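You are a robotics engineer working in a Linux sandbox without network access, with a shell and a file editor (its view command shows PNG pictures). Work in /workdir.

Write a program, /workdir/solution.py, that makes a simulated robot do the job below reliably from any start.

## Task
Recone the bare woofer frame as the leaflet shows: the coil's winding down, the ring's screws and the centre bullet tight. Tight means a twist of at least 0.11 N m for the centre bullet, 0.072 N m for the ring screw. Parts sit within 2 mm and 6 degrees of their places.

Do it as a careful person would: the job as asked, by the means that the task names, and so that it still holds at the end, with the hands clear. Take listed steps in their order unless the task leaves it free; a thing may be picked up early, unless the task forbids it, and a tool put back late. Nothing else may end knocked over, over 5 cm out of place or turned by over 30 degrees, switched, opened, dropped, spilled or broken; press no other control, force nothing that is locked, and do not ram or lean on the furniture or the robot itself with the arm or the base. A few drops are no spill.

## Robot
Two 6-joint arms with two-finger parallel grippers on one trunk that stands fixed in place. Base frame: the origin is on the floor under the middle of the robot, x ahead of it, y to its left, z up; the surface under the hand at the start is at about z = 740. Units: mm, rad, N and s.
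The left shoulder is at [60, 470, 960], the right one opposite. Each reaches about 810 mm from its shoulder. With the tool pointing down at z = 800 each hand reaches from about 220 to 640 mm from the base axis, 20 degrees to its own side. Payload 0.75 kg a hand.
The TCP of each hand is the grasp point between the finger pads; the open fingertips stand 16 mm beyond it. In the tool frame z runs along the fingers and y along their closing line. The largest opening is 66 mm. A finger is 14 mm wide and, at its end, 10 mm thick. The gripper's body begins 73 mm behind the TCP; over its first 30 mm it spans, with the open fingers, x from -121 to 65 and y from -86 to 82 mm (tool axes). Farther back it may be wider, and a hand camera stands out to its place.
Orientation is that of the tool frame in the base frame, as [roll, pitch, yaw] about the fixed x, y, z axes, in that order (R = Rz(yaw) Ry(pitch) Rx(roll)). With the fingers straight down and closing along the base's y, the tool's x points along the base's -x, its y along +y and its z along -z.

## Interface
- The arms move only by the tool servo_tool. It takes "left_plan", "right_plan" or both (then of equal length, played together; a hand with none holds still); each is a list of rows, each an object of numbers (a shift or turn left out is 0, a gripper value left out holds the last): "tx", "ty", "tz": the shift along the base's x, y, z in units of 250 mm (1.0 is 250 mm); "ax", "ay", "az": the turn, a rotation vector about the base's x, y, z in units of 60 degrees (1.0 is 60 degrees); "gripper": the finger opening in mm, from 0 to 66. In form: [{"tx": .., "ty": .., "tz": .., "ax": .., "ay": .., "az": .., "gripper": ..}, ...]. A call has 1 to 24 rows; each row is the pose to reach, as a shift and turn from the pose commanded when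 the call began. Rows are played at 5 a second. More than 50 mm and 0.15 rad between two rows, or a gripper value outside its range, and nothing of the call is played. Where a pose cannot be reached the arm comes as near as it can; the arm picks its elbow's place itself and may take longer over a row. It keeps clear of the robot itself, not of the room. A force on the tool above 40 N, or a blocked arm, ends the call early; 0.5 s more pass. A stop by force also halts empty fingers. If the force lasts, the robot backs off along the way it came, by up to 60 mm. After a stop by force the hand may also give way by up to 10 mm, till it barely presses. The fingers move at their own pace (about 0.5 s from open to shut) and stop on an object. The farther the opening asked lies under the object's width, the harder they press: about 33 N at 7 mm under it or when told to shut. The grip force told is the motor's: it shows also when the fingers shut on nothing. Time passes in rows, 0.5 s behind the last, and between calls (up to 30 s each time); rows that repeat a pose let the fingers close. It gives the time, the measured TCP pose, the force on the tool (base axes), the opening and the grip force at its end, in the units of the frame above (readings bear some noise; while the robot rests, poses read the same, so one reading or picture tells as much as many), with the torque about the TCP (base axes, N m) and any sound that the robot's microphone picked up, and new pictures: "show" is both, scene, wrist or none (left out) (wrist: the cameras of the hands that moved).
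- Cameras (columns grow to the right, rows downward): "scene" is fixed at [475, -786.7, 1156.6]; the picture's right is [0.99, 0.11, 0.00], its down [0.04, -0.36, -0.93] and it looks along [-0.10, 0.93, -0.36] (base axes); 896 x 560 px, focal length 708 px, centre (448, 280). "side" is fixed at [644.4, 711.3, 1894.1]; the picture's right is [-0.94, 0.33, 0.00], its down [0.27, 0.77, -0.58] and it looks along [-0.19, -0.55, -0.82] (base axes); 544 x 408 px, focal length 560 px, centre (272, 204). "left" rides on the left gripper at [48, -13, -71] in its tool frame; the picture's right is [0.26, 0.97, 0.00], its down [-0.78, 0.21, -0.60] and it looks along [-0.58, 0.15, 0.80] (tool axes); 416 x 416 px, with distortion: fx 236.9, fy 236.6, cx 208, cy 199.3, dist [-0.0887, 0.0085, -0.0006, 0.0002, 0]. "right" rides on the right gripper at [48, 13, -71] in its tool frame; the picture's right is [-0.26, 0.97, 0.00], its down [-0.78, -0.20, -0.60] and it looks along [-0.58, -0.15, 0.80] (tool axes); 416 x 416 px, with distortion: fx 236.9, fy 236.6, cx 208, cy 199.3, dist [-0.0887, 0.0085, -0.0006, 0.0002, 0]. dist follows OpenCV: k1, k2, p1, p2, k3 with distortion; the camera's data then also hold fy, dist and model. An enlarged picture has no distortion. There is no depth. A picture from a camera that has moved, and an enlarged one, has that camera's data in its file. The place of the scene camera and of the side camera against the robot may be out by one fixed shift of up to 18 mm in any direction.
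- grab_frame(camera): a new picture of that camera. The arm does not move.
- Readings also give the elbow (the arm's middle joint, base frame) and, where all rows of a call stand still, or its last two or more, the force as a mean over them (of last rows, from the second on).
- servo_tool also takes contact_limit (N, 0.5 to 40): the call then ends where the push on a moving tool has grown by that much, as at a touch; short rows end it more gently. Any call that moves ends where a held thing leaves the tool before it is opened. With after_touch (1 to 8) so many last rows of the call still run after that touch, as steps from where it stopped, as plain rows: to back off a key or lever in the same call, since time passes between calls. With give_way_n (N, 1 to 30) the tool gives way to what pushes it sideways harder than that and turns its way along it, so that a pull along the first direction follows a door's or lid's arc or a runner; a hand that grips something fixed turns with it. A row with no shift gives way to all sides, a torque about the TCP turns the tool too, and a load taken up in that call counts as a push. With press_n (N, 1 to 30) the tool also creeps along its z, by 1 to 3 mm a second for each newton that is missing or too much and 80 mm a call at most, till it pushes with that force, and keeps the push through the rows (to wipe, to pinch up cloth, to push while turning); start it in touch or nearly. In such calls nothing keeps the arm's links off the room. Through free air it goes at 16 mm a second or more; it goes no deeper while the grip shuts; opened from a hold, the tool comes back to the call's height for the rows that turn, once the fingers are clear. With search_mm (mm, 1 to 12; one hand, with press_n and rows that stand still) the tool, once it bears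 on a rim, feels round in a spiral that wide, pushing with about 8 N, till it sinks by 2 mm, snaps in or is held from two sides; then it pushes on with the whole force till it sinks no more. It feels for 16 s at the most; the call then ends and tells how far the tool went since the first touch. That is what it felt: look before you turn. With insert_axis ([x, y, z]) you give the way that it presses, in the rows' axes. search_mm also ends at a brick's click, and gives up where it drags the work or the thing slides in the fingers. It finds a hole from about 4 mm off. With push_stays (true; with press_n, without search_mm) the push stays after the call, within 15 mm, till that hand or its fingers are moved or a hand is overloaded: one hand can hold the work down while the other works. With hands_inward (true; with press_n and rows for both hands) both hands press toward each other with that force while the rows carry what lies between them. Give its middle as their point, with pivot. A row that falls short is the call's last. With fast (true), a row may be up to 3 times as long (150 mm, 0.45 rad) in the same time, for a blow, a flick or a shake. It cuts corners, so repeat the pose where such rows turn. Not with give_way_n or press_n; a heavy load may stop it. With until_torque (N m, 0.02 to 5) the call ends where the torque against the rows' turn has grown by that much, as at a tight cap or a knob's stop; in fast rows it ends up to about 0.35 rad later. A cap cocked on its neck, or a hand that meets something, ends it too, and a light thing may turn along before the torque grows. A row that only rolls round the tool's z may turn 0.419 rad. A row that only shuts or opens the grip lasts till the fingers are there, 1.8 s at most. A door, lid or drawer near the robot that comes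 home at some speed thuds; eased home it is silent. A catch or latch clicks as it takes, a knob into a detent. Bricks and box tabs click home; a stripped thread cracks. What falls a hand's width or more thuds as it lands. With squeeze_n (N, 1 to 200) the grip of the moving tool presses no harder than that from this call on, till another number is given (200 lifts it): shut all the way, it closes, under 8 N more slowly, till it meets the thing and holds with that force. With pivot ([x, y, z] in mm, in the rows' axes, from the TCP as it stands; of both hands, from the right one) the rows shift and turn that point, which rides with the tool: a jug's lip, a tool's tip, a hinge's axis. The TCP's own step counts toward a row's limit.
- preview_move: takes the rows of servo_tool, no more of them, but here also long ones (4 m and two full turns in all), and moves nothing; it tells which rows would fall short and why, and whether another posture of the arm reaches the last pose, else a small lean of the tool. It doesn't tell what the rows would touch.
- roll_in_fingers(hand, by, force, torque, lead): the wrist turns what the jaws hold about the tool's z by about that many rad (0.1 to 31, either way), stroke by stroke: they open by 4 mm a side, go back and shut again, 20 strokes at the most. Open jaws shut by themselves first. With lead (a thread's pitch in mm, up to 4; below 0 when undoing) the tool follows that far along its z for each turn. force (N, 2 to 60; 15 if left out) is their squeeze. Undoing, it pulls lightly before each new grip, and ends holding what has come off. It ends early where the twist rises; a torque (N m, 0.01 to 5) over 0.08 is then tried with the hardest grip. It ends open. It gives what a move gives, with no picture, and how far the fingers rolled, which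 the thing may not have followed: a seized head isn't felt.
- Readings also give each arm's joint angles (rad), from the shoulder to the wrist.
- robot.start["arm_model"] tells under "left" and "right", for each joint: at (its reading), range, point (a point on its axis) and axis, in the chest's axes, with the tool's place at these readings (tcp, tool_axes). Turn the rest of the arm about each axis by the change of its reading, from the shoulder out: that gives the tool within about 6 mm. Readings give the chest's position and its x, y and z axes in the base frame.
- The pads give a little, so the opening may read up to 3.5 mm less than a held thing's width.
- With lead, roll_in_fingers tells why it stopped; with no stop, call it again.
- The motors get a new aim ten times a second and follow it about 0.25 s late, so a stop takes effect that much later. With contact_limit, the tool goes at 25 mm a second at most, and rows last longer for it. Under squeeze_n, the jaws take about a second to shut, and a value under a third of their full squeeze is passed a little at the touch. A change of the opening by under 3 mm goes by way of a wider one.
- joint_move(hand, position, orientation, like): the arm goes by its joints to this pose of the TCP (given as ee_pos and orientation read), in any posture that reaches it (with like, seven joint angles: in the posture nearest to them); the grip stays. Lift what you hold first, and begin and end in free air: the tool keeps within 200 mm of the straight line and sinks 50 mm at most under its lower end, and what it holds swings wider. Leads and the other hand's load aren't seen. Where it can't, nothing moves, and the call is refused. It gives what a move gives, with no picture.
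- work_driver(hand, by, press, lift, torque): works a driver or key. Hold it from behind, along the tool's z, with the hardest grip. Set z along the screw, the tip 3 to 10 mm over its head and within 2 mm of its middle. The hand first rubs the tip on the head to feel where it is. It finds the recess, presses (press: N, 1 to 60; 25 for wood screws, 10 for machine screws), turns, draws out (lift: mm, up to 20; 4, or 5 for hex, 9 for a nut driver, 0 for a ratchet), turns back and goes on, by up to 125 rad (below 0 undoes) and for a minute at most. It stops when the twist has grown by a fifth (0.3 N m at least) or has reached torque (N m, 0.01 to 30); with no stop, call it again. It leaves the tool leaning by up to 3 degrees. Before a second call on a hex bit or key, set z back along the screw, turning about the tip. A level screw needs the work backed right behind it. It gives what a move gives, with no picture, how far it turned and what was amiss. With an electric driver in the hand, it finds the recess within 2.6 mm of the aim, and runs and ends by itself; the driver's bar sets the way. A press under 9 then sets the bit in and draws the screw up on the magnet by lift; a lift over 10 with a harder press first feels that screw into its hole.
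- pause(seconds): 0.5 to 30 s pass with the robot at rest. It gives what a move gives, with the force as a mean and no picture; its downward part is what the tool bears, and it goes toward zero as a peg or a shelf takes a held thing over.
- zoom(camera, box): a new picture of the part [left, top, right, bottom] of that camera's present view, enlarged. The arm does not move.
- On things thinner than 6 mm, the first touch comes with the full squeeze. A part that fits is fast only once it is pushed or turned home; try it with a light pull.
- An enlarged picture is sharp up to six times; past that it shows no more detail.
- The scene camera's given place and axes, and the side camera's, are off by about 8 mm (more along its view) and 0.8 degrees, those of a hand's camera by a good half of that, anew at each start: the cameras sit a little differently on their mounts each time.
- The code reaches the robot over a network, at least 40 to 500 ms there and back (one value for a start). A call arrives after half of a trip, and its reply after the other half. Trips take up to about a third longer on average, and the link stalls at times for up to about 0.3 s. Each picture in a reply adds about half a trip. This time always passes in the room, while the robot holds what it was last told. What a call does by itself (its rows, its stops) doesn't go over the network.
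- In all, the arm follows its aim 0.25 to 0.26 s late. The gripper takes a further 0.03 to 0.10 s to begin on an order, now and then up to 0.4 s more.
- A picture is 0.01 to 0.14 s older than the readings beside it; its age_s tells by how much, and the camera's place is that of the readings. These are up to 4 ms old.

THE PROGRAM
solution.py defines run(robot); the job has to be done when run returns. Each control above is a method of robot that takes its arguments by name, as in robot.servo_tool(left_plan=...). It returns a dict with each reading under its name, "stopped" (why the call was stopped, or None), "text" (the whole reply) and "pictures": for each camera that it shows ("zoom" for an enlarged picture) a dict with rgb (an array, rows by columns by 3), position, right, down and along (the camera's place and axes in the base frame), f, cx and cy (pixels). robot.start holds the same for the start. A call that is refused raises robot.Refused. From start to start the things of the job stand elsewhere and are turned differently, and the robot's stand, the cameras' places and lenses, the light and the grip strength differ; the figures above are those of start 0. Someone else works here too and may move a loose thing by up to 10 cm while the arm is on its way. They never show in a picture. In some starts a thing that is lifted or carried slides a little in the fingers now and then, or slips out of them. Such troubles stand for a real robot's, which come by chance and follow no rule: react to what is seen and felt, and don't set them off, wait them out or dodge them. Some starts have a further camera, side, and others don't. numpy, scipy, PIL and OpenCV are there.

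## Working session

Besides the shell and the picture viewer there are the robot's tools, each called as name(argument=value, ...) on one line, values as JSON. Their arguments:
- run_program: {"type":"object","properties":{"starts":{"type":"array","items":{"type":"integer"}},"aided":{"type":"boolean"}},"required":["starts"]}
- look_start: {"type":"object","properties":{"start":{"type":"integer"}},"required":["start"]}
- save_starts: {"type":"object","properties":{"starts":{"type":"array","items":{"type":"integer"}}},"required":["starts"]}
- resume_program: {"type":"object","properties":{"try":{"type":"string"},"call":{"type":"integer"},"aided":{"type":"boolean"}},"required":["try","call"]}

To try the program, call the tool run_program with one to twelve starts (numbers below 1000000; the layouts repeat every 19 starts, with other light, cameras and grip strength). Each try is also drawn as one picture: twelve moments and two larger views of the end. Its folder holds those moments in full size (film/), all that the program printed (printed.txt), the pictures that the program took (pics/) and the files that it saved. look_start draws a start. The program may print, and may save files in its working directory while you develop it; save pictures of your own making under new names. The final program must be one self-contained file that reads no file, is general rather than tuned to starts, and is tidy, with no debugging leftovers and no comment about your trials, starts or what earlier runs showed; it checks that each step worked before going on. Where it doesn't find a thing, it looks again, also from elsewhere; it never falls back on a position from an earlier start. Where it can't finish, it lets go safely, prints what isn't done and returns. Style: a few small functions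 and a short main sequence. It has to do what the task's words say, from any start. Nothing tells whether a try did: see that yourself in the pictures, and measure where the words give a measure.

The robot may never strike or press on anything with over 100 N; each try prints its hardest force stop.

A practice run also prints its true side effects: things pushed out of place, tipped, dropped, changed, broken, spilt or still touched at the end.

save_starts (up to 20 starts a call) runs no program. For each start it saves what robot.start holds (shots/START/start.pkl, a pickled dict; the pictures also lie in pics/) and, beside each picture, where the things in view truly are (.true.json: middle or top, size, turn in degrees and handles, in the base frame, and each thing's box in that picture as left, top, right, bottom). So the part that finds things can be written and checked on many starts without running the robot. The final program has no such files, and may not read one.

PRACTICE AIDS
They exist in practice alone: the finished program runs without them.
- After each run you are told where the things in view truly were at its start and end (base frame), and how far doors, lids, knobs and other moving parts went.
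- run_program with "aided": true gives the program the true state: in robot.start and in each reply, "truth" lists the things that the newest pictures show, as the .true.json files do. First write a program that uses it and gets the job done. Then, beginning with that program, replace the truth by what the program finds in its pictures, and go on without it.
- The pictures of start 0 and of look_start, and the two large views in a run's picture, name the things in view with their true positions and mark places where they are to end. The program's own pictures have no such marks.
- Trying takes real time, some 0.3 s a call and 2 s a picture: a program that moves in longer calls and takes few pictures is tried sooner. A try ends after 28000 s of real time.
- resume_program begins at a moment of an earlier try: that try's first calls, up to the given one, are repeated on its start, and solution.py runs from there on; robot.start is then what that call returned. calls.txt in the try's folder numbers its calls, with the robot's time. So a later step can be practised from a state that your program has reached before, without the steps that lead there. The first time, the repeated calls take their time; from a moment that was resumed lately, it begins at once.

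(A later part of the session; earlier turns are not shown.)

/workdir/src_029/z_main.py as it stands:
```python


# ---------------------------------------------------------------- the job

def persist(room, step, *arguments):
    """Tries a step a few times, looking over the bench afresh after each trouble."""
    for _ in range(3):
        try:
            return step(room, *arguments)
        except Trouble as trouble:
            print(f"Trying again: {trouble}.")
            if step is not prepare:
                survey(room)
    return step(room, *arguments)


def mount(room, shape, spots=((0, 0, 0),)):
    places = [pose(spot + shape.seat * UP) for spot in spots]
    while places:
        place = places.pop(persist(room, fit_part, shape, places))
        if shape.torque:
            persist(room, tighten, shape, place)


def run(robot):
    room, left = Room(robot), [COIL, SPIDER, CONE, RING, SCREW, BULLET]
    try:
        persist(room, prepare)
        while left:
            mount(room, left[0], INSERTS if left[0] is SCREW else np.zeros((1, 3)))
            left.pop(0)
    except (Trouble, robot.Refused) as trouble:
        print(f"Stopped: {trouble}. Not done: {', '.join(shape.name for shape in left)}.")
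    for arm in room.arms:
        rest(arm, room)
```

```bash
cd /workdir && cat src/c_parts.py src/d_vision.py
```

```text
# ---------------------------------------------------------------- the parts

# Edge colours are mixes of red, green and blue that rise where an outline is crossed outward.
BRIGHTER = np.array([1, 1, 1]) / 3
GREENER = np.array([-1, 1, 0.0])
BLUER = np.array([-0.5, -0.5, 1])
NEAR, FAR, ALL = 1, -1, 0

# Tones are greenness, blueness and brightness against the bench's: their middles and their spreads.
BARE = (0, 0, 0), (0.07, 0.07, 0.7)
BLACK = (-0.16, 0.07, -0.85), (0.12, 0.12, 0.5)
RED = (-1.07, -0.5, -0.3), (0.35, 0.3, 1)
YELLOW = (-0.38, -0.97, -0.5), (0.2, 0.3, 1)
AMBER = (-0.47, -0.68, -0.5), (0.15, 0.22, 0.8)
WOOD = (-0.39, -0.45, -0.05), (0.12, 0.15, 0.5)
STEEL = (-0.14, 0.05, 0), (0.08, 0.07, 0.7)
PAPER = (-0.17, 0, 0.25), (0.08, 0.1, 0.4)


def silhouette(body, eye, spacing):
    """Points round a convex turned body as seen from eye, and the outward normals of the planes of sight there."""
    rims = np.vstack([radius * level(np.linspace(0, 2 * np.pi, 32, endpoint=False)) + z * UP for radius, z in body])
    axes = np.linalg.svd([rims.mean(axis=0) - eye])[2]
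    seen = (rims - eye) @ axes.T
    corners = rims[cv2.convexHull(np.float32(seen[:, 1:] / seen[:, :1]), returnPoints=False)[:, 0]]
    sides = np.roll(corners, -1, axis=0) - corners
    ends = np.cumsum(norm(sides @ axes[1:].T, axis=1))
    along = np.interp(np.arange(0, ends[-1], spacing), np.r_[0, ends], np.arange(len(ends) + 1))
    which = along.astype(int)
    points = corners[which] + (along - which)[:, None] * sides[which]
    normals = np.cross(points - eye, sides[which])
    return points, normals * np.sign(normals @ (eye - rims.mean(axis=0)))[:, None]


@dataclass(eq=False)
class Shape:
    """A turned part, with its origin under its middle. Heights in the woofer count from the frame's foot."""
    name: str
    radius: float
    height: float
    mark: tuple  # its tone, and the height and the two radii at which that shows from above
    circles: list = ()  # edges: radius, z, side that shows, colour, and a middle if off the axis
    bodies: list = ()  # convex bodies whose silhouettes show, the upper first, each as its corners (radius, z)
    holes: tuple = ()  # how many there are on the hole circle, their height and the colour that stands out there
    stands: float = 0  # how high over the bench it waits
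    leans: float = 0  # and how far from level
    lies: float = 0  # the tilt at which it lies if it can fall over
    slant: float = 0.55  # how far the hand may lean in the woofer
    grip_height: float = 0  # where the fingers end on it
    width: float = 0  # how wide it is there
    entry: float = 0  # the height of its bottom where it first meets the woofer
    seat: float = 0  # where it comes to rest
    drop: float = -3  # how high over that the fingers stop lowering it
    home: float = 0  # and, if it has a thread, where it is tight
    thread: float = 0  # the angle that takes it there
    sunk: float = 0  # how much of it the woofer then hides
    turn_height: float = 0  # where in the woofer the fingers end as they begin to turn it
    torque: float = 0  # the twist that it must hold against, over and above the wrist's friction of about 0.13 N m
    pace: float = 0  # the angle of a row in trying that
    cinch: float = 0  # and the angle by which it is then turned on

    def hull(self):
        rim = self.radius * level(np.linspace(0, 2 * np.pi, 16, endpoint=False))
        return np.vstack([rim, rim + self.height * UP])

    def resting(self, spot, headings):
        """The poses in which it can stand or lie over a spot."""
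        yield pose(spot)
        for angle in np.linspace(0, 2 * np.pi, headings * bool(self.lies), endpoint=False):
            lowest = (np.vstack(self.bodies) @ [-np.sin(self.lies), np.cos(self.lies)]).min()
            yield pose(spot - self.height / 2 * level(angle) - lowest * UP, about_z(angle) @ about_y(self.lies))

    def outline(self, eye, lowest=0):
        """Points on the edges seen from eye, the outward normals of the planes of sight there, and their colours."""
        points, normals, colours = [np.zeros((0, 3))], [np.zeros((0, 3))], []
        for radius, z, side, colour, *middle in self.circles:
            outward = level(np.linspace(0, 2 * np.pi, int(16 + 2 * radius), endpoint=False))
            spots = radius * outward + z * UP + sum(middle)
            across = np.cross(np.cross(UP, outward), eye - spots) * np.sign(eye[2] - z)
            seen = side * np.sum(outward * (eye - spots), axis=1) * (eye[2] - z) >= 0 if side else np.full(len(spots), eye[2] > z)
            points += [spots[seen]]
            normals += [across[seen]]
            colours += [colour] * seen.sum()
        for body in self.bodies:
            spots, across = silhouette(body, eye, self.radius / 8)
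            seen = ((spots - eye) @ normals[-1].T > 0).any(axis=1) | (body is self.bodies[0])
            points += [spots[seen]]
            normals += [across[seen]]
            colours += [GREENER] * seen.sum()
        shown = np.vstack(points)[:, 2] >= lowest
        return np.vstack(points)[shown], np.vstack(normals)[shown], np.array(colours)[shown]


HOLE_CIRCLE = 68.0
HOLES = HOLE_CIRCLE * level(np.pi / 4 * np.arange(8))
INSERTS = HOLES[::2]
FRAME = Shape("frame", 75, 72, (BLACK, 65, 63, 74),
              [(74.7, 65, FAR, BRIGHTER), (74.7, 54, NEAR, BRIGHTER)]
              + [(4.66, 65, ALL, -BRIGHTER, spot) for spot in INSERTS] + [(3.26, 65, ALL, BRIGHTER, spot) for spot in INSERTS],
              holes=(4, 65, -BLUER))
COIL = Shape("coil", 14.5, 40, (AMBER, 39, 11, 15),
             [(12.4, 40, ALL, BRIGHTER)], [[(14.3, 0.5), (14.3, 40)]],
             lies=1.571, slant=0.6, grip_height=27, width=28.6, entry=26, seat=12, sunk=15)
SPIDER = Shape("spider", 29, 8, (YELLOW, 4, 16, 28),
               [(28.6, 2, FAR, BLUER), (28.7, 0.3, NEAR, BLUER), (18.5, 8, ALL, -BRIGHTER), (15, 8, ALL, BRIGHTER)],
               stands=10, slant=0.45, grip_height=3.3, width=37, entry=52, seat=34)
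CONE = Shape("cone", 61.5, 28, (BLACK, 20, 28, 60),
             [(61.2, 22, FAR, BRIGHTER), (61.2, 19.5, NEAR, BRIGHTER), (21, 28, ALL, -BRIGHTER), (18.5, 28, ALL, BRIGHTER)],
             stands=4, leans=0.2, slant=0.45, grip_height=17, width=42, entry=52, seat=42, sunk=23)
RING = Shape("ring", 75, 8, (RED, 6, 60, 74),
             [(74.8, 7.6, FAR, GREENER), (74.8, 0, NEAR, GREENER), (58.6, 7.6, NEAR, -GREENER), (58.6, 0, FAR, -GREENER)]
             + [(3.3, 7.6, NEAR, BRIGHTER, spot) for spot in HOLES],
             holes=(8, 7.6, -BRIGHTER), grip_height=1.5, width=16.2, entry=72, seat=65, drop=2.5)
RINGED_FRAME = Shape("frame", 75, 78, (RED, 72, 60, 74), [(radius, z + 65, *rest) for radius, z, *rest in RING.circles],
                     holes=(8, 72.6, -BRIGHTER))
SCREW = Shape("screw", 4.4, 18, (STEEL, 15, 0, 4.5), bodies=[[(4.4, 13.9), (4.4, 17.4), (3.6, 18)], [(2, 0), (2.4, 0.4), (2.4, 14)]],
              lies=1.42, slant=1.1, grip_height=13, width=8.6, entry=73, seat=64, home=59, thread=38.2, sunk=13,
              turn_height=75.5, torque=0.03, pace=0.4, cinch=2.4)
BULLET = Shape("bullet", 11.5, 74, (STEEL, 64, 0, 10), bodies=[[(11.5, 0), (11.5, 59), (10, 65), (6.2, 70.5), (2, 74)]],
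               lies=1.571, slant=0.9, grip_height=48, width=23, entry=52, seat=30, home=26, thread=25, sunk=46,
               turn_height=80, torque=0.06, pace=0.06, cinch=0.12)


class Part:
    """A thing of the job, where it was last seen, and how much of it is hidden from below."""

    def __init__(self, shape, at, sunk=0):
        self.shape, self.at, self.sunk, self.turned = shape, at, sunk, 0.0

    def middle(self):
        return placed(self.at, self.shape.height / 2 * UP)

    def hull(self):
        return placed(self.at, self.shape.hull())

    def post(self):
        """The upright cylinder (x, y, radius, top) that holds it."""
        return (*self.middle()[:2], norm((self.hull() - self.middle())[:, :2], axis=1).max(), self.hull()[:, 2].max())

    def like_poses(self):
        """Its pose, turned about its axis in the ways that make no difference."""
        count = self.shape.holes[0] if self.shape.holes else 36 if abs(self.at[2, 2]) > 0.9 else 2
        return [self.at @ pose(rotation=about_z(2 * np.pi * i / count)) for i in range(count)]


# ---------------------------------------------------------------- seeing

FINGER = np.array([[-2.3, 0, 16.3], [8.8, 0, 16.3], [8.8, 2, 16.3], [-25, 5, -60], [-25, 60, -60], [20, 7.5, -42], [20, 30, -42]])


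def finger_points(opening, side):
    return (FINGER + [0, opening / 2, 0]) * [1, side, 1]


def lens_pixel(arm, point):
    """Where a point shows in the hand camera's own, distorted picture, and how far ahead of it the point lies."""
    seen = placed(inv(arm.tool() @ arm.eye()), point)
    flat = seen[:2] / seen[2]
    square, (k1, k2) = flat @ flat, arm.lens["dist"][:2]
    return flat * (1 + k1 * square + k2 * square ** 2) * arm.lens["f"] + [arm.lens["cx"], arm.lens["cy"]], seen[2]


class View:
    """An enlarged picture from a hand camera, in log colours, with the fingers blanked out."""

    def __init__(self, arm, box):
        picture = arm.robot.zoom(camera=arm.name, box=[float(edge) for edge in box])["pictures"]["zoom"]
        self.arm, self.f, self.middle = arm, picture["f"], np.array([picture["cx"], picture["cy"]]) - 0.5
        self.q = backward(shifted(camera_pose(picture) @ inv(arm.mount), -arm.shoulder))
        self.rgb = picture["rgb"]
        self.colours = np.log(cv2.GaussianBlur(picture["rgb"].astype(np.float32), (0, 0), 0.7) + 10)
        green = self.colours[(abs(self.colours @ GREENER - 0.2) < 0.14) & (self.colours @ BLUER > -0.2)]
        self.bench = np.median(green, axis=0) if len(green) else np.full(3, np.nan)
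        for side in (-1, 1):
            self.blank(placed(arm.tool(self.q), finger_points(arm.opening, side)))

    def blank(self, points):
        cv2.fillConvexPoly(self.colours, cv2.convexHull(self.pixels(points).round().astype(np.int32)), (np.nan,) * 3)

    def camera(self, error=None):
        return self.arm.tool(self.q, error) @ self.arm.eye(error)

    def pixels(self, points, camera=None):
        seen = placed(inv(self.camera() if camera is None else camera), points)
        return seen[..., :2] / np.maximum(seen[..., 2:], 1) * self.f + self.middle

    def shows(self, part):
        pixels = self.pixels(part.hull())
        return (pixels.max(axis=0) > 0).all() and (pixels.min(axis=0) < len(self.rgb)).all()

    def sample(self, pixels):
        x, y = pixels.astype(np.float32).transpose(2, 0, 1)
        return cv2.remap(self.colours, x, y, cv2.INTER_LINEAR, borderValue=(np.nan,) * 3)


def look(arm, point, radius):
    """A view of a ball of this radius round a point, from where the hand is."""
    size = len(arm.lens["rgb"])
    pixel, depth = lens_pixel(arm, point)
    half = np.clip(radius * arm.lens["f"] / depth, size / 12, size / 2)
    pixel = np.clip(pixel, half, size - half)
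    return View(arm, np.r_[pixel - half, pixel + half])


def eyed(arm, part, margin=6):
    return look(arm, part.middle(), np.hypot(part.shape.radius, part.shape.height / 2) + margin)


def agreed(rises, normals):
    """Where, on its line across the outline, each edge lies at the one shift of the picture that suits most of them."""
    middle = (rises.shape[1] - 1) / 2
    shifts = np.mgrid[-middle:middle:41j, -middle:middle:41j].reshape(2, -1)
    places = np.rint(middle + normals @ shifts[:, norm(shifts, axis=0) <= middle]).astype(int)
    votes = np.take_along_axis(np.minimum(rises, 0.3), places, axis=1).sum(axis=0)
    return places[:, votes.argmax()]


class Edges:
    """The edges found in a view within reach (mm) of a part's outline, expected at a pose. On steel, any change of colour counts."""

    def __init__(self, view, part, at, reach):
        self.view, self.camera = view, view.camera()
        camera = inv(at) @ self.camera
        points, normals, colours = part.shape.outline(camera[:3, 3], part.sunk)
        normals = (normals @ camera[:3, :3])[:, :2]
        normals /= norm(normals, axis=1, keepdims=True)
        self.pixel = max(np.median(placed(inv(camera), points)[:, 2]), 20) / view.f
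        self.blur = max(1.0, 0.15 / self.pixel)
        count = int(max(reach / self.pixel / self.blur, 1.5) * 2) + 2
        steps = np.arange(-count, count + 1) * self.blur / 2
        expected = view.pixels(placed(at, points))
        shades = np.exp(view.sample(expected[:, None] + steps[:, None] * normals[:, None]))
        shades /= np.nansum(shades, axis=1, keepdims=True) / np.maximum(np.isfinite(shades).sum(axis=1, keepdims=True), 1)
        visible = np.isfinite(shades[:, count - 3:count + 4]).all(axis=(1, 2))
        changes = np.nan_to_num(shades[:, 3:] + shades[:, 2:-1] - shades[:, 1:-2] - shades[:, :-3])
        rises = likely = np.einsum("nsc,nc->ns", changes, colours)
        if part.shape.mark[0] is STEEL:
            rises = 3 * norm(changes, axis=2)
            likely = rises * (abs(np.arange(rises.shape[1]) - agreed(rises, normals)[:, None]) < 4)
        best = 1 + likely[:, 1:-1].argmax(axis=1)
        before, peak, after = (rises[np.arange(len(best)), best + i] for i in (-1, 0, 1))
        offsets = steps[best] + self.blur * (0.75 + (before - after) / np.minimum(before - 2 * peak + after, -1e-6) / 4)
        good = visible & (peak > 0.12) & (peak >= before) & (peak >= after)
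        self.points, self.normals, self.visible = points[good], normals[good], visible.sum()
        self.found = (expected + offsets[:, None] * normals)[good]

    def misses(self, at, error=None):
        pixels = self.view.pixels(placed(at, self.points), self.camera if error is None else self.view.camera(error))
        return np.sum((pixels - self.found) * self.normals, axis=1) / self.blur


def tamed(misses, scale):
    """Residuals in which strays count for little."""
    return np.sign(misses) * np.sqrt(np.log1p((misses / scale) ** 2))


def refit(part, views, spread, reaches=(4, 2, 1, 0.5), least=0.4, axes=np.eye(3)):
    """Moves a part, free by spread along and about the axes, to suit the views; returns the share of its outline found, or 0."""
    def at(free):
        return nudged(part.at, np.kron(np.eye(2), axes) @ (free * spread))

    def misses(free):
        tried = at(free)
        return np.concatenate([free] + [tamed(e.misses(tried), max(0.5, reach / e.pixel / e.blur / 4)) for e in edges])

    views, free = [view for view in views if view.shows(part)], np.zeros(6)
    for reach in reaches:
        edges = [Edges(view, part, at(free), reach) for view in views]
        free = least_squares(misses, free, max_nfev=8, ftol=1e-3).x
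    share = sum(np.sum(abs(e.misses(at(free))) < max(1, 0.3 / e.pixel / e.blur)) for e in edges) / max(sum(e.visible for e in edges), 30)
    if share < least:
        return 0.0
    part.at = at(free)
    return share
```

```bash
cd /workdir && cat src/e_finding.py src/f_planning.py
```

```text
# ---------------------------------------------------------------- finding

CELL = 1.5
PLAN = np.stack(np.meshgrid(np.arange(200, 700, CELL), np.arange(-560, 500, CELL), [0.0], indexing="ij"), -1)[:, :, 0]


def known_mean(layers):
    count = np.isfinite(layers).sum(axis=0)
    return np.where(count, np.nansum(layers, axis=0) / np.maximum(count, 1), np.nan)


def tone_plan(views, tone, height):
    """How well a plan of the bench, drawn at this height over it, shows a tone in the mean of the views."""
    plans = []
    for view in views:
        tones = (view.colours - view.bench) @ np.array([GREENER, BLUER, BRIGHTER]).T
        likeness = np.exp(-np.sum(((tones - tone[0]) / tone[1]) ** 2, axis=2)).astype(np.float32)
        axes = np.array([[0, CELL, 0], [CELL, 0, 0], PLAN[0, 0] + (BENCH + height) * UP - view.camera()[:3, 3]]).T
        lens = np.array([[view.f, 0, view.middle[0]], [0, view.f, view.middle[1]], [0, 0, 1]])
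        plans.append(cv2.warpPerspective(likeness, lens @ view.camera()[:3, :3].T @ axes, PLAN.shape[1::-1],
                                         flags=cv2.INTER_LINEAR | cv2.WARP_INVERSE_MAP, borderValue=np.nan))
    return known_mean(plans)


def ring_mean(plan, inner, outer):
    """The mean of a plan on a ring round each point, where enough of it is seen."""
    line = np.arange(-int(outer / CELL), int(outer / CELL) + 1) * CELL
    radii = np.hypot(line[:, None], line[None])
    kernel = ((radii >= inner) & (radii <= outer)).astype(np.float32)
    seen, total = (cv2.filter2D(layer.astype(np.float32), -1, kernel, borderType=cv2.BORDER_CONSTANT)
                   for layer in (np.isfinite(plan), np.nan_to_num(plan)))
    return np.where(seen > 0.35 * kernel.sum(), total / np.maximum(seen, 1), np.nan)


def spots(views, shape, fallen=False):
    """Places on the bare bench where the shape's mark shows, the likeliest first."""
    tone, height, inner, outer = shape.mark
    height, clear = height + shape.stands, outer + 4
    if fallen:
        height, inner, clear = min(shape.mark[1], shape.radius), inner * (not shape.lies), max(outer, shape.height / 2) + 4
    plan = tone_plan(views, tone, height)
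    score = ring_mean(plan, inner, outer) - 1.5 * np.nan_to_num(ring_mean(plan, clear, clear + 6))
    score = np.nan_to_num(score) * (ring_mean(tone_plan(views, BARE, height), clear, clear + 21) > (0.15 if fallen else 0.25))
    while score.max() > (0.17 if tone is STEEL and not fallen else 0.08):
        spot = PLAN.reshape(-1, 3)[score.argmax()]
        yield spot + BENCH * UP
        score[norm(PLAN - spot, axis=2) < clear + 6] = 0


def hole_angle(part, views):
    """How far the part's holes are turned from where its pose has them."""
    count, z, colour = part.shape.holes
    angles = np.radians(np.arange(360))
    points = placed(part.at, (HOLE_CIRCLE + np.arange(-4, 5))[:, None, None] * level(angles) + z * UP)
    shades = np.vstack([view.sample(view.pixels(points)) @ colour for view in views])
    folded = np.nan_to_num(known_mean((shades - np.nanmedian(shades)).reshape(-1, 360 // count)))
    return wrapped(angles[np.argmax(sum(np.roll(folded, shift) for shift in range(-3, 4)))], 2 * np.pi / count)


def settle(part, views, loose=0.0):
    """Fits a part that is only roughly placed; loose frees its height and tilt. Returns the share of its outline found."""
    leans, widest = part.shape.leans + loose, part.shape.radius / 2
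    spread = [4, 4, 30 * leans, leans, leans, 0.1 * (part.at[2, 2] < 0.9)]
    refit(part, views, spread, np.minimum((10, 6, 4, 2), widest), least=0.1)
    if part.shape.holes:
        part.at, spread[5] = part.at @ pose(rotation=about_z(hole_angle(part, views))), 0.03
    return refit(part, views, spread, np.minimum((3, 2, 1, 0.5), widest))


def find(shape, views, count=1, yaw=0.0, loose=0.0):
    """Up to count upright parts of this shape. Those of steel are too faint to fit from afar."""
    parts = []
    for spot in islice(spots(views, shape), count + 3):
        part = Part(shape, pose(spot + shape.stands * UP, about_z(yaw)))
        if len(parts) < count and (shape.mark[0] is STEEL or settle(part, views, loose)):
            parts.append(part)
    return parts


def slide(part, views):
    """Shifts a part sideways to where its outline crosses the most edges, and returns how marked these are."""
    step = max(part.shape.radius, part.shape.height) / 20
    shifts, marked = step * np.mgrid[-15:16, -15:16, 0:1].reshape(3, -1).T, 0
    for view in views:
        camera = inv(part.at) @ view.camera()
        points, normals, _ = part.shape.outline(camera[:3, 3], part.sunk)
        points, normals = placed(part.at, points) + shifts[:, None], normals @ part.at[:3, :3].T
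        normals *= step / norm(normals, axis=1, keepdims=True)
        change = view.sample(view.pixels(points + normals)) - view.sample(view.pixels(points - normals))
        marked += np.minimum(np.nan_to_num(norm(change, axis=2) + 3 * abs(change @ GREENER)), 0.5).mean(axis=1)
    part.at = shifted(part.at, shifts[marked.argmax()])
    return marked.max()


def upend(part, views):
    """Turns the coil's pose end over end, and says so, if its red winding shows at the top."""
    redder = 0
    for view in views:
        camera = placed(inv(part.at), view.camera()[:3, 3])
        side = 14.3 * level(heading(camera) + np.linspace(-0.6, 0.6, 9)) + np.array([6, 34])[:, None, None] * UP
        ends = np.median(view.sample(view.pixels(placed(part.at, side))) @ GREENER, axis=1)
        redder += np.nan_to_num(ends[0] - ends[1]) * max(0, norm(camera[:2]) - 20) / norm(camera)
    if redder > 0.02:
        part.at = part.at @ pose(COIL.height * UP, about_y(np.pi))
    return redder > 0.02


def recognise(shape, poses, views, sunk=0):
    """The part that the views show in about one of these poses, if they show one."""
    guesses = sorted((Part(shape, at, sunk) for at in poses), key=lambda part: -slide(part, views))[:4]
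    shares = [settle(part, views, 0.03 if shape.lies else 0.1) for part in guesses]
    if max(shares) < 0.5:
        return None
    part = guesses[np.argmax(shares)]
    if shape is COIL:
        upend(part, views)
    return part


def find_drivers(views):
    """The screwdrivers and the wooden block they stand in, as upright cylinders."""
    wood = np.nan_to_num(tone_plan(views, WOOD, 58))
    score = cv2.blur(wood, (131, 53)) - cv2.blur(wood, (161, 83))
    row, column = np.unravel_index(score.argmax(), score.shape)
    if score.max() < 0.1:
        return []
    across = np.pad(wood[row:row + 50, max(column - 60, 0):column + 60].mean(axis=1), (0, 3))
    x, y, _ = PLAN[row, column] + [CELL * np.argmax(across[:-3] - across[3:]) - 42, 0, 0]
    return [(x, y + 44, 32, 967), (x, y - 43, 20, 938)] + [(x, y + along, 38, 798) for along in np.linspace(-70, 70, 5)]


def find_leaflet(views):
    """The foot of the leaning leaflet, as x over y."""
    paper = cv2.blur(np.nan_to_num(tone_plan(views, PAPER, 0)), (25, 5)) * (PLAN[..., 0] > 570) > 0.45
    foot = np.where(paper.any(axis=0), PLAN[paper.argmax(axis=0), 0, 0], 900.0)
    return PLAN[0, :, 1], cv2.erode(foot[None], np.ones((1, 33), np.uint8))[0]


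def find_free_spots(views):
    """Places in the middle of the bench with nothing near them."""
    bare = np.nan_to_num(ring_mean(tone_plan(views, BARE, 0), 0, 45))[60:190:25, 180:570:25]
    return PLAN[60:190:25, 180:570:25][bare > 0.8 * bare.max()] + BENCH * UP


# ---------------------------------------------------------------- keeping clear

def box_points(low, high, spacing=20):
    """Points on the faces of a box."""
    axes = [np.linspace(a, b, int((b - a) / spacing) + 2) for a, b in zip(low, high)]
    points = np.stack(np.meshgrid(*axes), -1).reshape(-1, 3)
    return points[((points == low) | (points == high)).any(axis=1)]


HAND_BODY = np.vstack([box_points(*box) for box in (
    ((-47, -86, -108), (37, 86, -73)), ((35, -28, -95), (65, 28, -66)),
    ((-132, -30, -165), (-40, 30, -95)), ((-35, -30, -225), (30, 30, -108)))])
FINGER_BODY = np.vstack([np.linspace([x0, y0, 16], [x1, y1, -52], 9) for x0, x1 in ((-2, -30), (9, 40)) for y0, y1 in ((0, 0), (5, 28))])


def hand_points(arm, tool, opening):
    """Points on the fingers, the hand, what it holds and the forearm's underside."""
    q, finger = arm.joints(tool), FINGER_BODY + [0, opening / 2, 0]
    elbow = arm.shoulder + about_z(q[0]) @ (UPPER_ARM * about_y(q[1] + UPPER_ARM_BEND)[:, 2])
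    forearm = np.linspace(placed(tool, [0, 0, -HAND]), elbow, 12)[:, None] + 25 * np.vstack([level(q[0] + np.array([-1.57, 1.57])), -UP])
    load = [arm.load.hull()] if arm.load else []
    return np.vstack([placed(tool, np.vstack([finger, finger * [1, -1, 1], HAND_BODY, *load])), forearm.reshape(-1, 3)])


class Room:
    """The arms and what stands before them: the woofer, loose parts, fixtures as upright cylinders and the leaflet."""

    def __init__(self, robot):
        self.arms = [Arm(robot, "left"), Arm(robot, "right")]
        self.woofer, self.parts, self.free, self.examined, self.whim = None, [], [], [], 0.0
        self.wanted = [COIL, SPIDER, CONE, RING, SCREW, SCREW, SCREW, SCREW, BULLET]
        self.fixtures, self.leaflet = [(0, 0, 2000, TALLEST)], ([0], [900])

    def other(self, arm):
        return self.arms[arm is self.arms[0]]

    def posts(self, skip=()):
        return np.array(self.fixtures + [part.post() for part in self.parts + [self.woofer] if part and part not in skip])

    def inside(self, part):
        """Whether a part is in or on the woofer."""
        return norm((part.middle() - self.woofer.middle())[:2]) < FRAME.radius and part.middle()[2] > BENCH + 25

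    def loose(self, shape):
        return [part for part in self.parts if part.shape is shape]

    def missing(self, shape):
        return self.wanted.count(shape) - len(self.loose(shape))

    def add(self, part):
        if part and all(norm(part.middle() - other.middle()) > 7 for other in self.loose(part.shape)):
            self.parts.append(part)

    def crowding(self, points, posts, margin=20.0):
        """0 where the points keep the margin from the posts, the robot's stand and the leaflet; 1 or more where they touch."""
        (x, y, z), posts = points.T, posts.T[:, :, None]
        gaps = np.vstack([np.maximum(np.hypot(x - posts[0], y - posts[1]) - posts[2], z - posts[3]),
                          np.maximum(x - 225, z - 850),
                          np.maximum(0.87 * (np.interp(y, *self.leaflet) + 0.55 * (z - BENCH) - x), z - 1010)])
        return np.sum(np.maximum(1 - gaps.min(axis=1) / margin, 0) ** 3)


def hidden(arm, room, tool, target, posts):
    """0 where the hand's camera has a free sight of a point from this pose; 1 or more where something stands between."""
    beside = posts[norm(posts[:, :2] - target[:2], axis=1) > posts[:, 2]]
    return room.crowding(np.linspace(target, (tool @ arm.eye())[:3, 3], 16)[3:], beside, 10)


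def lifted(arm, tool, height):
    """The pose raised to this height, and drawn toward the shoulder as far as the reach needs."""
    tool = shifted(tool, max(0, height - tool[2, 3]) * UP)
    wrist = placed(tool, [0, 0, -HAND]) - arm.shoulder
    return shifted(tool, -level(heading(wrist)) * max(0, norm(wrist[:2]) - np.sqrt((REACH - 18) ** 2 - wrist[2] ** 2)))


def route(arm, room, goal):
    """The legs that lead up, across and down to a pose, no higher than is needed to keep clear."""
    routes, start, posts = [], arm.tool(), room.posts()
    for height in (830, 870, 910, 960, 1010, 1060, 1110):
        first, second = lifted(arm, start, height), lifted(arm, goal, height)
        legs = [arm.line(first), arm.arc(second, first), arm.line(goal, start=second)]
        crowding = [room.crowding(hand_points(arm, arm.tool(q), arm.opening), posts, 35) for leg in legs for q in leg]
        routes.append((max(crowding) + height / 5000, legs))
        if max(crowding) <= max(crowding[0], crowding[-1]):
            break
    return min(routes, key=lambda option: option[0])[1]


def go(arm, room, goal):
    for _ in range(3):
        if all(abs(leg[-1] - arm.q).max() < 0.02 or arm.follow(leg) for leg in route(arm, room, goal)):
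            return
    raise Trouble(f"the {arm.name} arm was stopped on its way: {arm.reply['stopped']}")


def aimed(arm, target, rotation, distance):
    """The tool pose of this rotation whose camera sees target at this distance, just past the fingertips."""
    eye = arm.eye()
    sight = eye[:3, 3] + distance * (eye[:3, 2] + 0.1 * eye[:3, 1])
    return pose(target - rotation @ sight, rotation)


def rest(arm, room):
    """Takes an arm out of the way, to where its camera watches the middle of the bench."""
    if not arm.resting:
        go(arm, room, aimed(arm, np.array([370, 0, RIM]), hand_down(-1.44 * arm.side, 0.28), 577))
        arm.grip(66)
        arm.resting = True


def travel(arm, room, goal):
    rest(room.other(arm), room)
    arm.resting = False
    go(arm, room, goal)


# ---------------------------------------------------------------- choosing grips

def standoff(tool):
    """Where the hand waits and looks before it goes in."""
    return shifted(tool @ pose([0, 0, -50]), 15 * UP)


def easiest(arm, room, part, grip, skip=()):
    """Of the part's like poses, the one that suits a grip best, with its cost: 1 or more where the hand touches something."""
    best, inside = (np.inf, part.at), room.inside(part)
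    posts = room.posts([part, *skip] + [room.woofer] * int(inside))
    upright = np.cos(part.shape.slant) if inside else 0.4
    options = [(arm.awkwardness(at @ grip) + room.whim * CHANCE.random(), at) for at in part.like_poses() if -(at @ grip)[2, 2] > upright]
    for cost, at in sorted(options, key=lambda option: option[0]):
        tool = at @ grip
        if cost < best[0] and arm.span(standoff(tool)) < REACH and placed(tool, HAND_BODY)[:, 2].min() > BENCH + 6:
            passing = [tool] + [lifted(arm, standoff(tool), height) for height in (0, 900, 960, 1020)]
            cost += room.crowding(np.vstack([hand_points(arm, there, part.shape.width + 14) for there in passing]), posts)
            cost += room.crowding(placed(tool, HAND_BODY), np.array([room.woofer.post()]), 12)
            cost += 0.3 * min(hidden(arm, room, standoff(tool), part.middle(), posts), 1)
            best = min(best, (cost, at), key=lambda option: option[0])
    return best


def grips(shape):
    """Tool poses in the part's frame that hold it, each with its tilt."""
    for tilt in np.radians([0, 8, 16, 24, 32, 40, 50, 60, -15, -30] + [-40, -50, -60, 80, -80, 135, -135] * bool(shape.lies)):
        for side in (-1, 1) if shape is RING else (0,):
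            rotation = hand_down(0, tilt)
            spot = np.array([0, side * 66.7, shape.grip_height + 2.5 * abs(np.sin(tilt)) * (not shape.lies)])
            yield tilt, pose(rotation=about_z(np.pi / 8 * bool(side))) @ pose(spot - rotation @ TIP, rotation)


def plan(room, parts, places):
    """Chooses an arm, a part, a grip and one of the places; or, where no arm can take the part straight there, a stop on the bench."""
    def costs(group, skip=()):
        return np.array([[easiest(arm, room, part, grip, skip)[0] + bias * abs(tilt) for arm, tilt, grip in ways] for part in group])

    shape = parts[0].shape
    ways, bias = [(arm, *grip) for arm in room.arms for grip in grips(shape)], 0.6 if shape is RING else 0.2
    picks, sets = costs(parts), costs([Part(shape, room.woofer.at @ place) for place in places], parts)
    direct = picks[:, None] + sets
    pairs = zip(*linear_sum_assignment(np.minimum(direct.min(axis=2), 10)))
    row, column = min(pairs, key=lambda pair: direct[pair].min())
    part, way, goal = parts[row], direct[row, column].argmin(), column
    if direct[row, column, way] > 1.5:
        free = [spot for spot in room.free if not room.crowding(spot[None], room.posts([part]), shape.radius + 35)]
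        stops = [Part(shape, at) for spot in unlike(free, 6, tuple) for at in shape.resting(spot, 6)]
        halts = costs(stops, [part]).reshape(-1, len(ways))
        totals = picks[row] + halts + np.minimum((halts[:, None] + sets).min(axis=(1, 2)), 2)[:, None]
        if totals.min(initial=9) < direct[row, column, way]:
            stop, way = np.unravel_index(totals.argmin(), totals.shape)
            goal = stops[stop]
        if min(totals.min(initial=9), direct[row, column].min()) > 3.5:
            room.parts.remove(part)
            raise Trouble(f"no arm can take the {shape.name} to its place")
    arm, _, grip = ways[way]
    part.at = easiest(arm, room, part, grip)[1]
    return arm, part, grip, goal
```

```bash
cd /workdir && cat src/g_calibrate.py src/h_survey.py
```

```text
# ---------------------------------------------------------------- calibration

def viewpoints(arm, room, target, distances):
    """Clear poses from which the hand's camera sees a point."""
    options, posts = [], room.posts()
    for _ in range(4000):
        yaw, lean = heading(target - arm.shoulder) + CHANCE.uniform(-2.6, 2.6), CHANCE.uniform(-0.65, 0.65, 2)
        tool = aimed(arm, target, turn([*lean, 0]) @ hand_down(yaw), CHANCE.uniform(*distances))
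        if (tool @ arm.eye())[2, 2] < -0.62 and tool[0, 3] > 200 and tool[2, 3] > BENCH + 55 and arm.awkwardness(tool) < 0.3:
            options += [tool] * bool(room.crowding(hand_points(arm, tool, 66), posts, 25) + hidden(arm, room, tool, target, posts) == 0)
        if len(options) > 120:
            break
    return options


def unlike(options, count, traits):
    """So many of the options, chosen to differ as much as they can in their traits, and sorted by the last of these."""
    traits, chosen = np.array([traits(option) for option in options]), [0][:len(options)]
    while len(chosen) < min(count, len(options)):
        chosen.append(np.argmax(norm(traits[:, None] - traits[chosen], axis=2).min(axis=1)))
    return [options[i] for i in sorted(chosen, key=lambda i: traits[i, -1])]


def adjust(room, scales):
    """Sets the arms' errors so that all their sightings show one level frame, and puts the woofer there."""
    def unpack(free):
        return free[:-3].reshape(2, -1) * ERROR_SPREAD, nudged(room.woofer.at, np.r_[free[-3:-1] * 30, 0, 0, 0, free[-1] * 0.2])

    def misses(free, scale):
        errors, at = unpack(free)
        return np.concatenate([free] + [tamed(edges.misses(at, error), scale)
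                                        for arm, error in zip(room.arms, errors) for edges in arm.sightings])

    free = np.r_[np.ravel([arm.error / ERROR_SPREAD for arm in room.arms]), 0, 0, 0]
    for scale in scales:
        free = least_squares(misses, free, args=(scale,), max_nfev=4).x
    errors, room.woofer.at = unpack(free)
    for arm, error in zip(room.arms, errors):
        arm.error = error


def sight(arm, room):
    """Adds a sighting of the bare frame from where the hand is."""
    frame, known = Part(FRAME, room.woofer.at), len(arm.sightings) > 1
    view = look(arm, placed(frame.at, 60 * UP), 95 if known else 150)
    if not known or settle(frame, [view], 0.05) < 0.7:
        frame, = find(FRAME, [view], yaw=heading(frame.at[:3, 0]), loose=0.1) or [frame]
    if refit(frame, [view], [1, 1, 2, 0.02, 0.02, 0.02], (1, 0.5), least=0.6):
        arm.sightings.append(Edges(view, frame, frame.at, 0.5))
        if norm(gap(frame.at, room.woofer.at)[:2]) > 4:
            adjust(room, (20, 2))


def calibrate(room, count, distances):
    """Shows the frame to each hand's camera from many postures and from its rest, and fits the arms' errors to that."""
    for arm in room.arms:
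        options = viewpoints(arm, room, placed(room.woofer.at, 65 * UP), distances)
        for tool in unlike(options, count, lambda tool: arm.joints(tool) * [2, 2, 2, 1, 1.5, 1]):
            travel(arm, room, tool)
            sight(arm, room)
        rest(arm, room)
        sight(arm, room)
    adjust(room, (20, 2, 0.7))
    for arm in room.arms:
        agreeing = [np.median(abs(edges.misses(room.woofer.at, arm.error))) < 1 for edges in arm.sightings]
        if sum(agreeing) < max(5, 0.75 * len(agreeing)):
            raise Trouble(f"the {arm.name} camera's views of the frame do not agree")


# ---------------------------------------------------------------- surveying

def overview(room, x, y, box):
    """A view straight down from high over this spot, by the nearer hand."""
    arm = room.arms[y < 0]
    camera = pose([x, y, 1150], about_y(-0.08) @ [[0, -1, 0], [-1, 0, 0], [0, 0, -1]])
    travel(arm, room, camera @ inv(arm.eye()))
    return View(arm, box)


def find_frame(room):
    for y in (85, -85, 260, -260):
        for frame in find(FRAME, [overview(room, 280, y, (30, 0, 386, 356))], loose=0.1):
            return Part(FRAME, pose([*frame.at[:2, 3], BENCH], about_z(heading(frame.at[:3, 0]))))
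    raise Trouble("the woofer frame is not to be seen")


def overviews(room, x=280, shift=0):
    return [overview(room, x, y + shift, (92, 0, 324, 232)) for y in (-85, -220, -360, 350, 220, 85)]


def blank_known(room, views):
    for view in views:
        for part in [room.woofer] + [part for part in room.parts if part.shape is not RING]:
            view.blank(part.hull())


def close_views(room, point, radius):
    """Views of a point from three sides, by the nearer arm that can."""
    for arm in sorted(room.arms, key=lambda arm: norm(arm.shoulder - point)):
        views, options = [], viewpoints(arm, room, point, (140 + radius / 2, 180 + radius / 2))
        for tool in unlike(options, 3, lambda tool: np.r_[3 * (tool @ arm.eye())[:3, 2], 0.2 * arm.joints(tool)[5]]):
            travel(arm, room, tool)
            arm.grip(66)
            views.append(look(arm, point, radius))
        if views:
            return views
    return []


def examine(room, shape, spot, sunk=0):
    """Looks closely at a spot on the bench or in the woofer, and returns the part of this shape that is there."""
    views = close_views(room, spot + shape.height / 3 * UP, max(shape.radius + 25, 0.9 * shape.height))
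    if spot[2] > BENCH + 1:
        poses = [pose(spot + height * UP) for height in (0, 4, 9, 15)]
    else:
        poses = [at for height in {0, shape.stands} for at in shape.resting(spot + height * UP, 24)]
    return recognise(shape, poses, views, sunk) if views else None


def search(room, shape, views):
    """Examines the spots where a missing part might stand or lie, first those not yet examined."""
    def looks(spot):
        return sum(norm(spot - other) < 10 for other in room.examined)

    blank_known(room, views)
    posts, before = room.posts(room.loose(RING)), len(room.examined)
    likely = [spot for both in zip_longest(*(islice(spots(views, shape, fallen), 8) for fallen in (True, False))) for spot in both]
    for spot in sorted((spot for spot in likely if spot is not None and room.crowding(spot[None], posts, 8) < 0.1), key=looks):
        if room.missing(shape) and len(room.examined) < before + 4 and all(norm(spot - other) > 10 for other in room.examined[before:]):
            room.examined.append(spot)
            room.add(examine(room, shape, spot))


def survey(room):
    """Finds the fixtures, the free spots and the parts."""
    views, room.parts = overviews(room), []
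    room.fixtures, room.leaflet, room.free = find_drivers(views), find_leaflet(views), find_free_spots(views)
    for shape in (CONE, SPIDER, COIL, RING, BULLET, SCREW):
        blank_known(room, views)
        room.parts += find(shape, views, room.missing(shape))
    for shape in filter(room.missing, (CONE, SPIDER, COIL, RING, BULLET)):
        search(room, shape, views)


def gather(room, shape, places):
    """Looks for the missing parts of a shape: over the bench, each time from elsewhere, and at its places in the woofer."""
    search(room, shape, overviews(room, CHANCE.uniform(270, 340), CHANCE.uniform(-50, 50)))
    for place in places:
        if room.missing(shape):
            room.add(examine(room, shape, placed(room.woofer.at, place[:3, 3]), shape.sunk))


def prepare(room):
    """Calibrates the arms from high up, where nothing is in the way, then surveys the bench and calibrates low down."""
    for arm in room.arms:
        arm.sightings = []
    room.fixtures, room.woofer = [(0, 0, 2000, TALLEST)], find_frame(room)
    calibrate(room, 6, (250, 420))
    survey(room)
    calibrate(room, 5, (125, 210))


def watch_woofer(arm, room):
    """Follows the woofer: with the resting hand's camera if it has moved far, and finely with the working hand's."""
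    woofer, watcher = room.woofer, room.other(arm)
    seen = Part(woofer.shape, woofer.at)
    views = [eyed(watcher, woofer, 20), eyed(arm, woofer)]
    for view in views * bool(arm.load):
        view.blank(placed(arm.tool(), arm.load.hull()))
    if settle(seen, views[:1]) < 0.5:
        seen, = find(woofer.shape, [eyed(watcher, woofer, 120)], yaw=heading(woofer.at[:3, 0])) or [woofer]
    if norm(gap(woofer.at, seen.at)[:2]) > 1.5:
        woofer.at = seen.at
    woofer.at = woofer.at @ pose(rotation=about_z(hole_angle(woofer, views)))
    refit(woofer, views, [2, 2, 0, 0, 0, 0.02], (2, 1, 0.5))
```

```bash
cd /workdir && cat src/i_handling.py src/z_main.py
```

```text
# ---------------------------------------------------------------- handling

HOPS = [(0, 0), (1.3, 0), (-1.3, 0), (0, 1.3), (0, -1.3), (1.7, 1.7), (-1.7, -1.7), (1.7, -1.7), (-1.7, 1.7)]


def gauge_grip(arm, *others):
    """Measures how the held part sits in the fingers. With another arm's camera helping, a long slide shows too."""
    shape, axes = arm.load.shape, arm.tool()[:3, :3]
    near, far = (Part(shape, arm.tool() @ arm.load.at) for _ in range(2))
    views = [eyed(viewer, near, 12 if others else 6) for viewer in (arm, *others)]
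    spread = {RING: [2, 0.6, 1.5, 0.03, 0.06, 0.03], SCREW: [1, 0.6, 0, 0.02, 0.06, 0]}.get(shape, [2, 0.6, 1.5, 0.01, 0.06, 0])
    spread = np.multiply(spread, 1 if others or shape is not RING else [1, 1, 0, 0, 0, 1])
    share = refit(near, views, spread, *(((2, 1, 0.5), 0.6) if shape is SCREW else ()), axes=axes)
    slid = others and share < 0.6 and refit(far, views, 3 * spread, (14, 9, 6, 4, 2, 1, 0.5), axes=axes) > share + 0.1
    arm.load.at = inv(arm.tool()) @ (far if slid else near).at


def pick(arm, room, part, grip):
    shape, leans = part.shape, part.shape.leans / 5
    spread = np.array([3, 3, 60 * leans, leans, leans, 0.04])
    arm.grip(shape.width + 14)
    travel(arm, room, standoff(part.at @ grip))
    views = [eyed(arm, part, 10)]
    if not refit(part, views, spread, (6, 4, 2, 1, 0.5)) or shape is COIL and upend(part, views):
        raise Trouble(f"the {shape.name} is not as it was")
    arm.move(shifted(part.at @ grip, 16 * UP), pace=15)
    if not refit(part, [eyed(arm, part)], spread / 2, least=0.3):
        raise Trouble(f"the {shape.name} is no longer under the hand")
    arm.glide(part.at @ grip, 1.2)
    arm.grip(0, squeeze_n=20)
    arm.grip(0, squeeze_n=200 if shape in (RING, SCREW) else 20)
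    if abs(arm.opening - shape.width + 1) > 3:
        raise Trouble(f"the fingers missed the {shape.name}")
    held = inv(arm.tool()) @ part.at
    arm.load = Part(shape, shifted(held, [0, -placed(held @ grip, TIP)[1], 0]))
    arm.move(shifted(arm.tool(), 30 * UP), pace=10)
    gauge_grip(arm)


def lower(arm, goal, till=-3):
    """Lowers the hand till something bears it, or it is only so high over a pose; returns how high it is."""
    heights = [gap(goal, arm.tool())[2]]
    friction = 2900 / norm(placed(goal, [0, 0, -HAND])[:2] - arm.shoulder[:2])
    while heights[-1] > till and len(heights) < 30:
        arm.correct(goal, 2.5, gain=0.3)
        heights.append(gap(goal, arm.tool())[2])
        if len(heights) > 2 and heights[-3] - heights[-1] < 1.5 and arm.force[2] > friction + 3:
            break
    return heights[-1]


def insert(arm, room, place):
    """Sets the held part on its seat in the woofer, feeling round for the way in if it catches."""
    shape, woofer = arm.load.shape, room.woofer
    place = inv(woofer.at) @ easiest(arm, room, Part(shape, woofer.at @ place), inv(arm.load.at))[1]

    def over(height, hop=(0, 0)):
        return shifted(woofer.at @ place, [*hop, height - shape.seat]) @ inv(arm.load.at)

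    for hop in HOPS:
        travel(arm, room, lifted(arm, over(100), 0))
        watch_woofer(arm, room)
        gauge_grip(arm, *[room.other(arm)] * (shape is not SCREW))
        arm.follow(arm.line(lifted(arm, over(100), 0)) + arm.line(over(shape.entry + 14, hop), 15, lifted(arm, over(100), 0)))
        gauge_grip(arm)
        arm.glide(over(shape.entry + 2, hop), 0.4)
        if (-2.5 if shape is SCREW else -9) < lower(arm, over(shape.seat, hop), shape.drop) < max(shape.drop, 0) + 2.5:
            return
        arm.move(shifted(arm.tool(), (shape.entry - shape.seat + 6) * UP), pace=10)
    raise Trouble(f"the {shape.name} does not go down to its seat")


def let_go(arm):
    arm.load = None
    arm.relax()
    arm.grip(min(arm.opening + 12, 66))
    arm.move(standoff(arm.tool()), pace=12)


def set_down(arm, room, part):
    """Sets the held part down on the bench, in this pose or a like one."""
    part.at = easiest(arm, room, part, inv(arm.load.at))[1]
    travel(arm, room, shifted(part.at, 25 * UP) @ inv(arm.load.at))
    arm.glide(shifted(part.at, 6 * UP) @ inv(arm.load.at), 2)
    lower(arm, part.at @ inv(arm.load.at))
    room.parts.append(part)


def seated(room, part, place):
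    miss = (room.woofer.at @ place - part.at)[:3]
    return norm(miss[:2, 3]) < 2 and abs(miss[2, 3]) < 2 and norm(miss[:, 2]) < 6 * DEGREE


def sighted(arm, room, shape, place):
    """The part that was just let go at a place in the woofer, as it shows from where the hand is or else from closer views."""
    watch_woofer(arm, room)
    part = Part(shape, room.woofer.at @ place, shape.sunk)
    views = [eyed(viewer, part) for viewer in room.arms]
    if refit(part, views, [2, 2, 3, 0.04, 0.04, 0.02 * (shape is RING)], least=0.3) and seated(room, part, place):
        return part
    return examine(room, shape, placed(room.woofer.at, place[:3, 3]), shape.sunk)


def carry(room, parts, places):
    """Takes one of the parts to one of the places in the woofer, or a stop nearer to that, and looks where it has got to."""
    arm, part, grip, goal = plan(room, parts, places)
    try:
        try:
            pick(arm, room, part, grip)
        finally:
            room.parts.remove(part)
        if isinstance(goal, Part):
            return set_down(arm, room, goal)
        insert(arm, room, places[goal])
    except Trouble:
        if arm.load and not room.inside(part):
            set_down(arm, room, part)
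        raise
    finally:
        let_go(arm)
    if part.shape is RING:
        room.woofer.shape = RINGED_FRAME
    room.add(sighted(arm, room, part.shape, places[goal]))


# ---------------------------------------------------------------- tightening

ROLLS = np.arange(-2.7, 2.71, 0.3)


def stances(room, part):
    """Ways to turn a part: their cost, the arm, the tool's pose in the woofer at the start of a stroke, and the stroke's angle."""
    spot, posts = placed(room.woofer.at, np.r_[part.at[:2, 3], part.shape.turn_height]), room.posts([room.woofer])
    for arm in room.arms:
        for tilt in np.radians([0, 1, 2]):
            rotation = hand_down(heading(spot - arm.shoulder), tilt)
            tool = pose(spot - rotation @ [0, 0, 16], rotation)
            if arm.span(tool) < 580:
                rolled = [tool @ pose(rotation=about_z(angle)) for angle in ROLLS]
                clear = [room.crowding(hand_points(arm, there, part.shape.width + 10), posts) < 0.2 for there in rolled]
                for first, last in combinations(range(len(ROLLS)), 2):
                    sweep, aside = ROLLS[last] - ROLLS[first], abs(ROLLS[last] + ROLLS[first])
                    if sweep < 3.7 and all(clear[first:last + 1]):
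                        yield arm.awkwardness(tool) + 8 * tilt + 1 / sweep + aside / 100, arm, inv(room.woofer.at) @ rolled[first], sweep


def draw_near(room, part):
    """Slides the woofer a little, by its ring, toward the arm that is nearest to a part in it."""
    wrist = placed(room.woofer.at, np.r_[part.at[:2, 3], part.shape.turn_height + HAND + 16])
    arm = min(room.arms, key=lambda arm: norm(arm.shoulder - wrist))
    pull = level(heading(arm.shoulder - wrist)) * np.clip(norm(arm.shoulder - wrist) - 568, 15, 45)
    tools = [at @ grip for at in Part(RING, pose(68 * UP)).like_poses() for tilt, grip in grips(RING) if not tilt]
    tool = min(tools, key=lambda tool: arm.awkwardness(room.woofer.at @ tool) - (room.woofer.at @ tool)[:3, 3] @ pull / 1000)
    arm.grip(RING.width + 12)
    travel(arm, room, shifted(room.woofer.at @ tool, 45 * UP))
    watch_woofer(arm, room)
    arm.move(shifted(room.woofer.at @ tool, 14 * UP), pace=15)
    arm.glide(room.woofer.at @ tool, 1.2)
    arm.grip(0, squeeze_n=20)
    start = arm.tool()
    arm.move(shifted(start, pull), pace=5)
    room.woofer.at = shifted(room.woofer.at, gap(start, arm.tool())[:3] * [1, 1, 0])
    let_go(arm)


def roll(arm, angle, opening, pace=0.4, **options):
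    """Opens or shuts the fingers and turns the hand about them; returns how far it turned."""
    count, start = int(abs(angle) / pace) + 1, arm.q[5]
    steps = [np.r_[0, 0, 0, arm.command[:3, 2] * angle * i / count] for i in range(count + 1)]
    arm.play(steps[:1] + steps[:23], gripper=opening, **options)
    return arm.q[5] - start


def take_stance(room, part):
    """Brings the open fingers down round a threaded part; returns the arm, its pose and the angle of its strokes."""
    if not any(stances(room, part)):
        draw_near(room, part)
    _, arm, tool, sweep = min(stances(room, part), key=lambda option: option[0], default=[None] * 4)
    if not arm:
        raise Trouble(f"no arm can turn the {part.shape.name}")
    arm.grip(part.shape.width + 16)
    travel(arm, room, lifted(arm, shifted(room.woofer.at @ tool, 45 * UP), 0))
    arm.order(forward(arm.q), arm.angles)
    watch_woofer(arm, room)
    tool = room.woofer.at @ tool
    if not arm.move(shifted(tool, 4 * UP), pace=12):
        raise Trouble(f"the hand was stopped over the {part.shape.name}")
    arm.hover(tool)
    arm.grip(part.shape.width + 6)
    return arm, tool, sweep


def stroke(arm, part, sweep, pace):
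    """Grips and turns, near the thread's end only till the part holds against its twist; returns whether it held, and whether at once."""
    shape, command = part.shape, arm.command
    arm.grip(0, squeeze_n=200)
    if abs(arm.opening - shape.width + 1) > 3:
        raise Trouble(f"the fingers missed the {shape.name}")
    turned = roll(arm, sweep, 0, pace, **{"until_torque": shape.torque} if part.turned + sweep > shape.thread - 3 else {})
    part.turned, held = part.turned + turned, bool(arm.reply["stopped"])
    if held:  # the stop has turned it back a little
        arm.order(command @ pose(rotation=about_z(turned)), arm.angles)
        roll(arm, min(shape.cinch, max(sweep - turned, 0.1)), 0)
    return held, turned < 1 and arm.opening > shape.width - 4


def run_down(arm, part, tool, sweep):
    """Turns a part down its thread, stroke by stroke, till it holds twice running or the full grip has slipped round it."""
    shape, angle, held_before = part.shape, arm.q[5], False
    for _ in range(int(shape.thread / sweep) + 10):
        arm.hover(shifted(tool, min(part.turned / shape.thread, 1) * (shape.home - shape.seat) * UP))
        held, at_once = stroke(arm, part, sweep, shape.pace if held_before else 0.4)
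        if held and held_before and at_once or not held and part.turned > shape.thread + 10 and arm.opening > shape.width - 4:
            return
        held_before = held
        roll(arm, angle - arm.q[5], shape.width + 6)
    raise Trouble(f"the {shape.name} does not get tight")


def tighten(room, part):
    """Tightens a part, whose pose is given in the woofer, and looks whether it has gone all the way down."""
    shape, part.turned = part.shape, min(part.turned, part.shape.thread)
    arm, tool, sweep = take_stance(room, part)
    try:
        run_down(arm, part, tool, sweep)
    finally:
        let_go(arm)
    home = shifted(part.at, (shape.home - shape.seat) * UP)
    seen = sighted(arm, room, shape, home)
    if not seen or not seated(room, seen, home):
        raise Trouble(f"the {shape.name} has not gone all the way down")


# ---------------------------------------------------------------- the job

def persist(room, step, *arguments, tries=4):
    """Tries a step a few times, and differently after a trouble."""
    for count in range(tries):
        try:
            room.whim = 0.15 * bool(count)
            return step(room, *arguments)
        except Trouble as trouble:
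            if count == tries - 1:
                raise
            print(f"Trying again: {trouble}.")


def strike_off(room, shape, places):
    """Strikes off the places in the woofer where a part of this shape has been seen to sit."""
    for part, place in product(room.loose(shape), places):
        if seated(room, part, place):
            room.parts.remove(part)
            room.wanted.remove(shape)
            places[:] = [other for other in places if other is not place]
    room.woofer.shape = FRAME if RING in room.wanted else RINGED_FRAME


def fill(room, shape, places):
    """Brings parts of this shape to the places in the woofer."""
    for _ in range(3 * len(places) + 1):
        if room.missing(shape):
            gather(room, shape, places)
        strike_off(room, shape, places)
        if not places:
            return
        if not room.loose(shape):
            raise Trouble(f"the {shape.name} is not to be seen")
        carry(room, room.loose(shape), places)
    raise Trouble(f"the {shape.name} does not get to its place")


def mount(room, shape):
    places = [pose(spot + shape.seat * UP) for spot in (INSERTS if shape is SCREW else np.zeros((1, 3)))]
    persist(room, fill, shape, list(places), tries=5 + len(places))
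    places.sort(key=lambda place: min(norm(placed(room.woofer.at, place[:3, 3]) - arm.shoulder) for arm in room.arms))
    for place in places * bool(shape.thread):
        persist(room, tighten, Part(shape, place))


def run(robot):
    room, left = Room(robot), [COIL, SPIDER, CONE, RING, SCREW, BULLET]
    try:
        persist(room, prepare)
        while left:
            mount(room, left[0])
            left.pop(0)
    except (Trouble, robot.Refused) as trouble:
        print(f"Stopped: {trouble}. Not done: {', '.join(shape.name for shape in left)}.")
    for arm in room.arms:
        with suppress(Trouble, robot.Refused):
            rest(arm, room)
```

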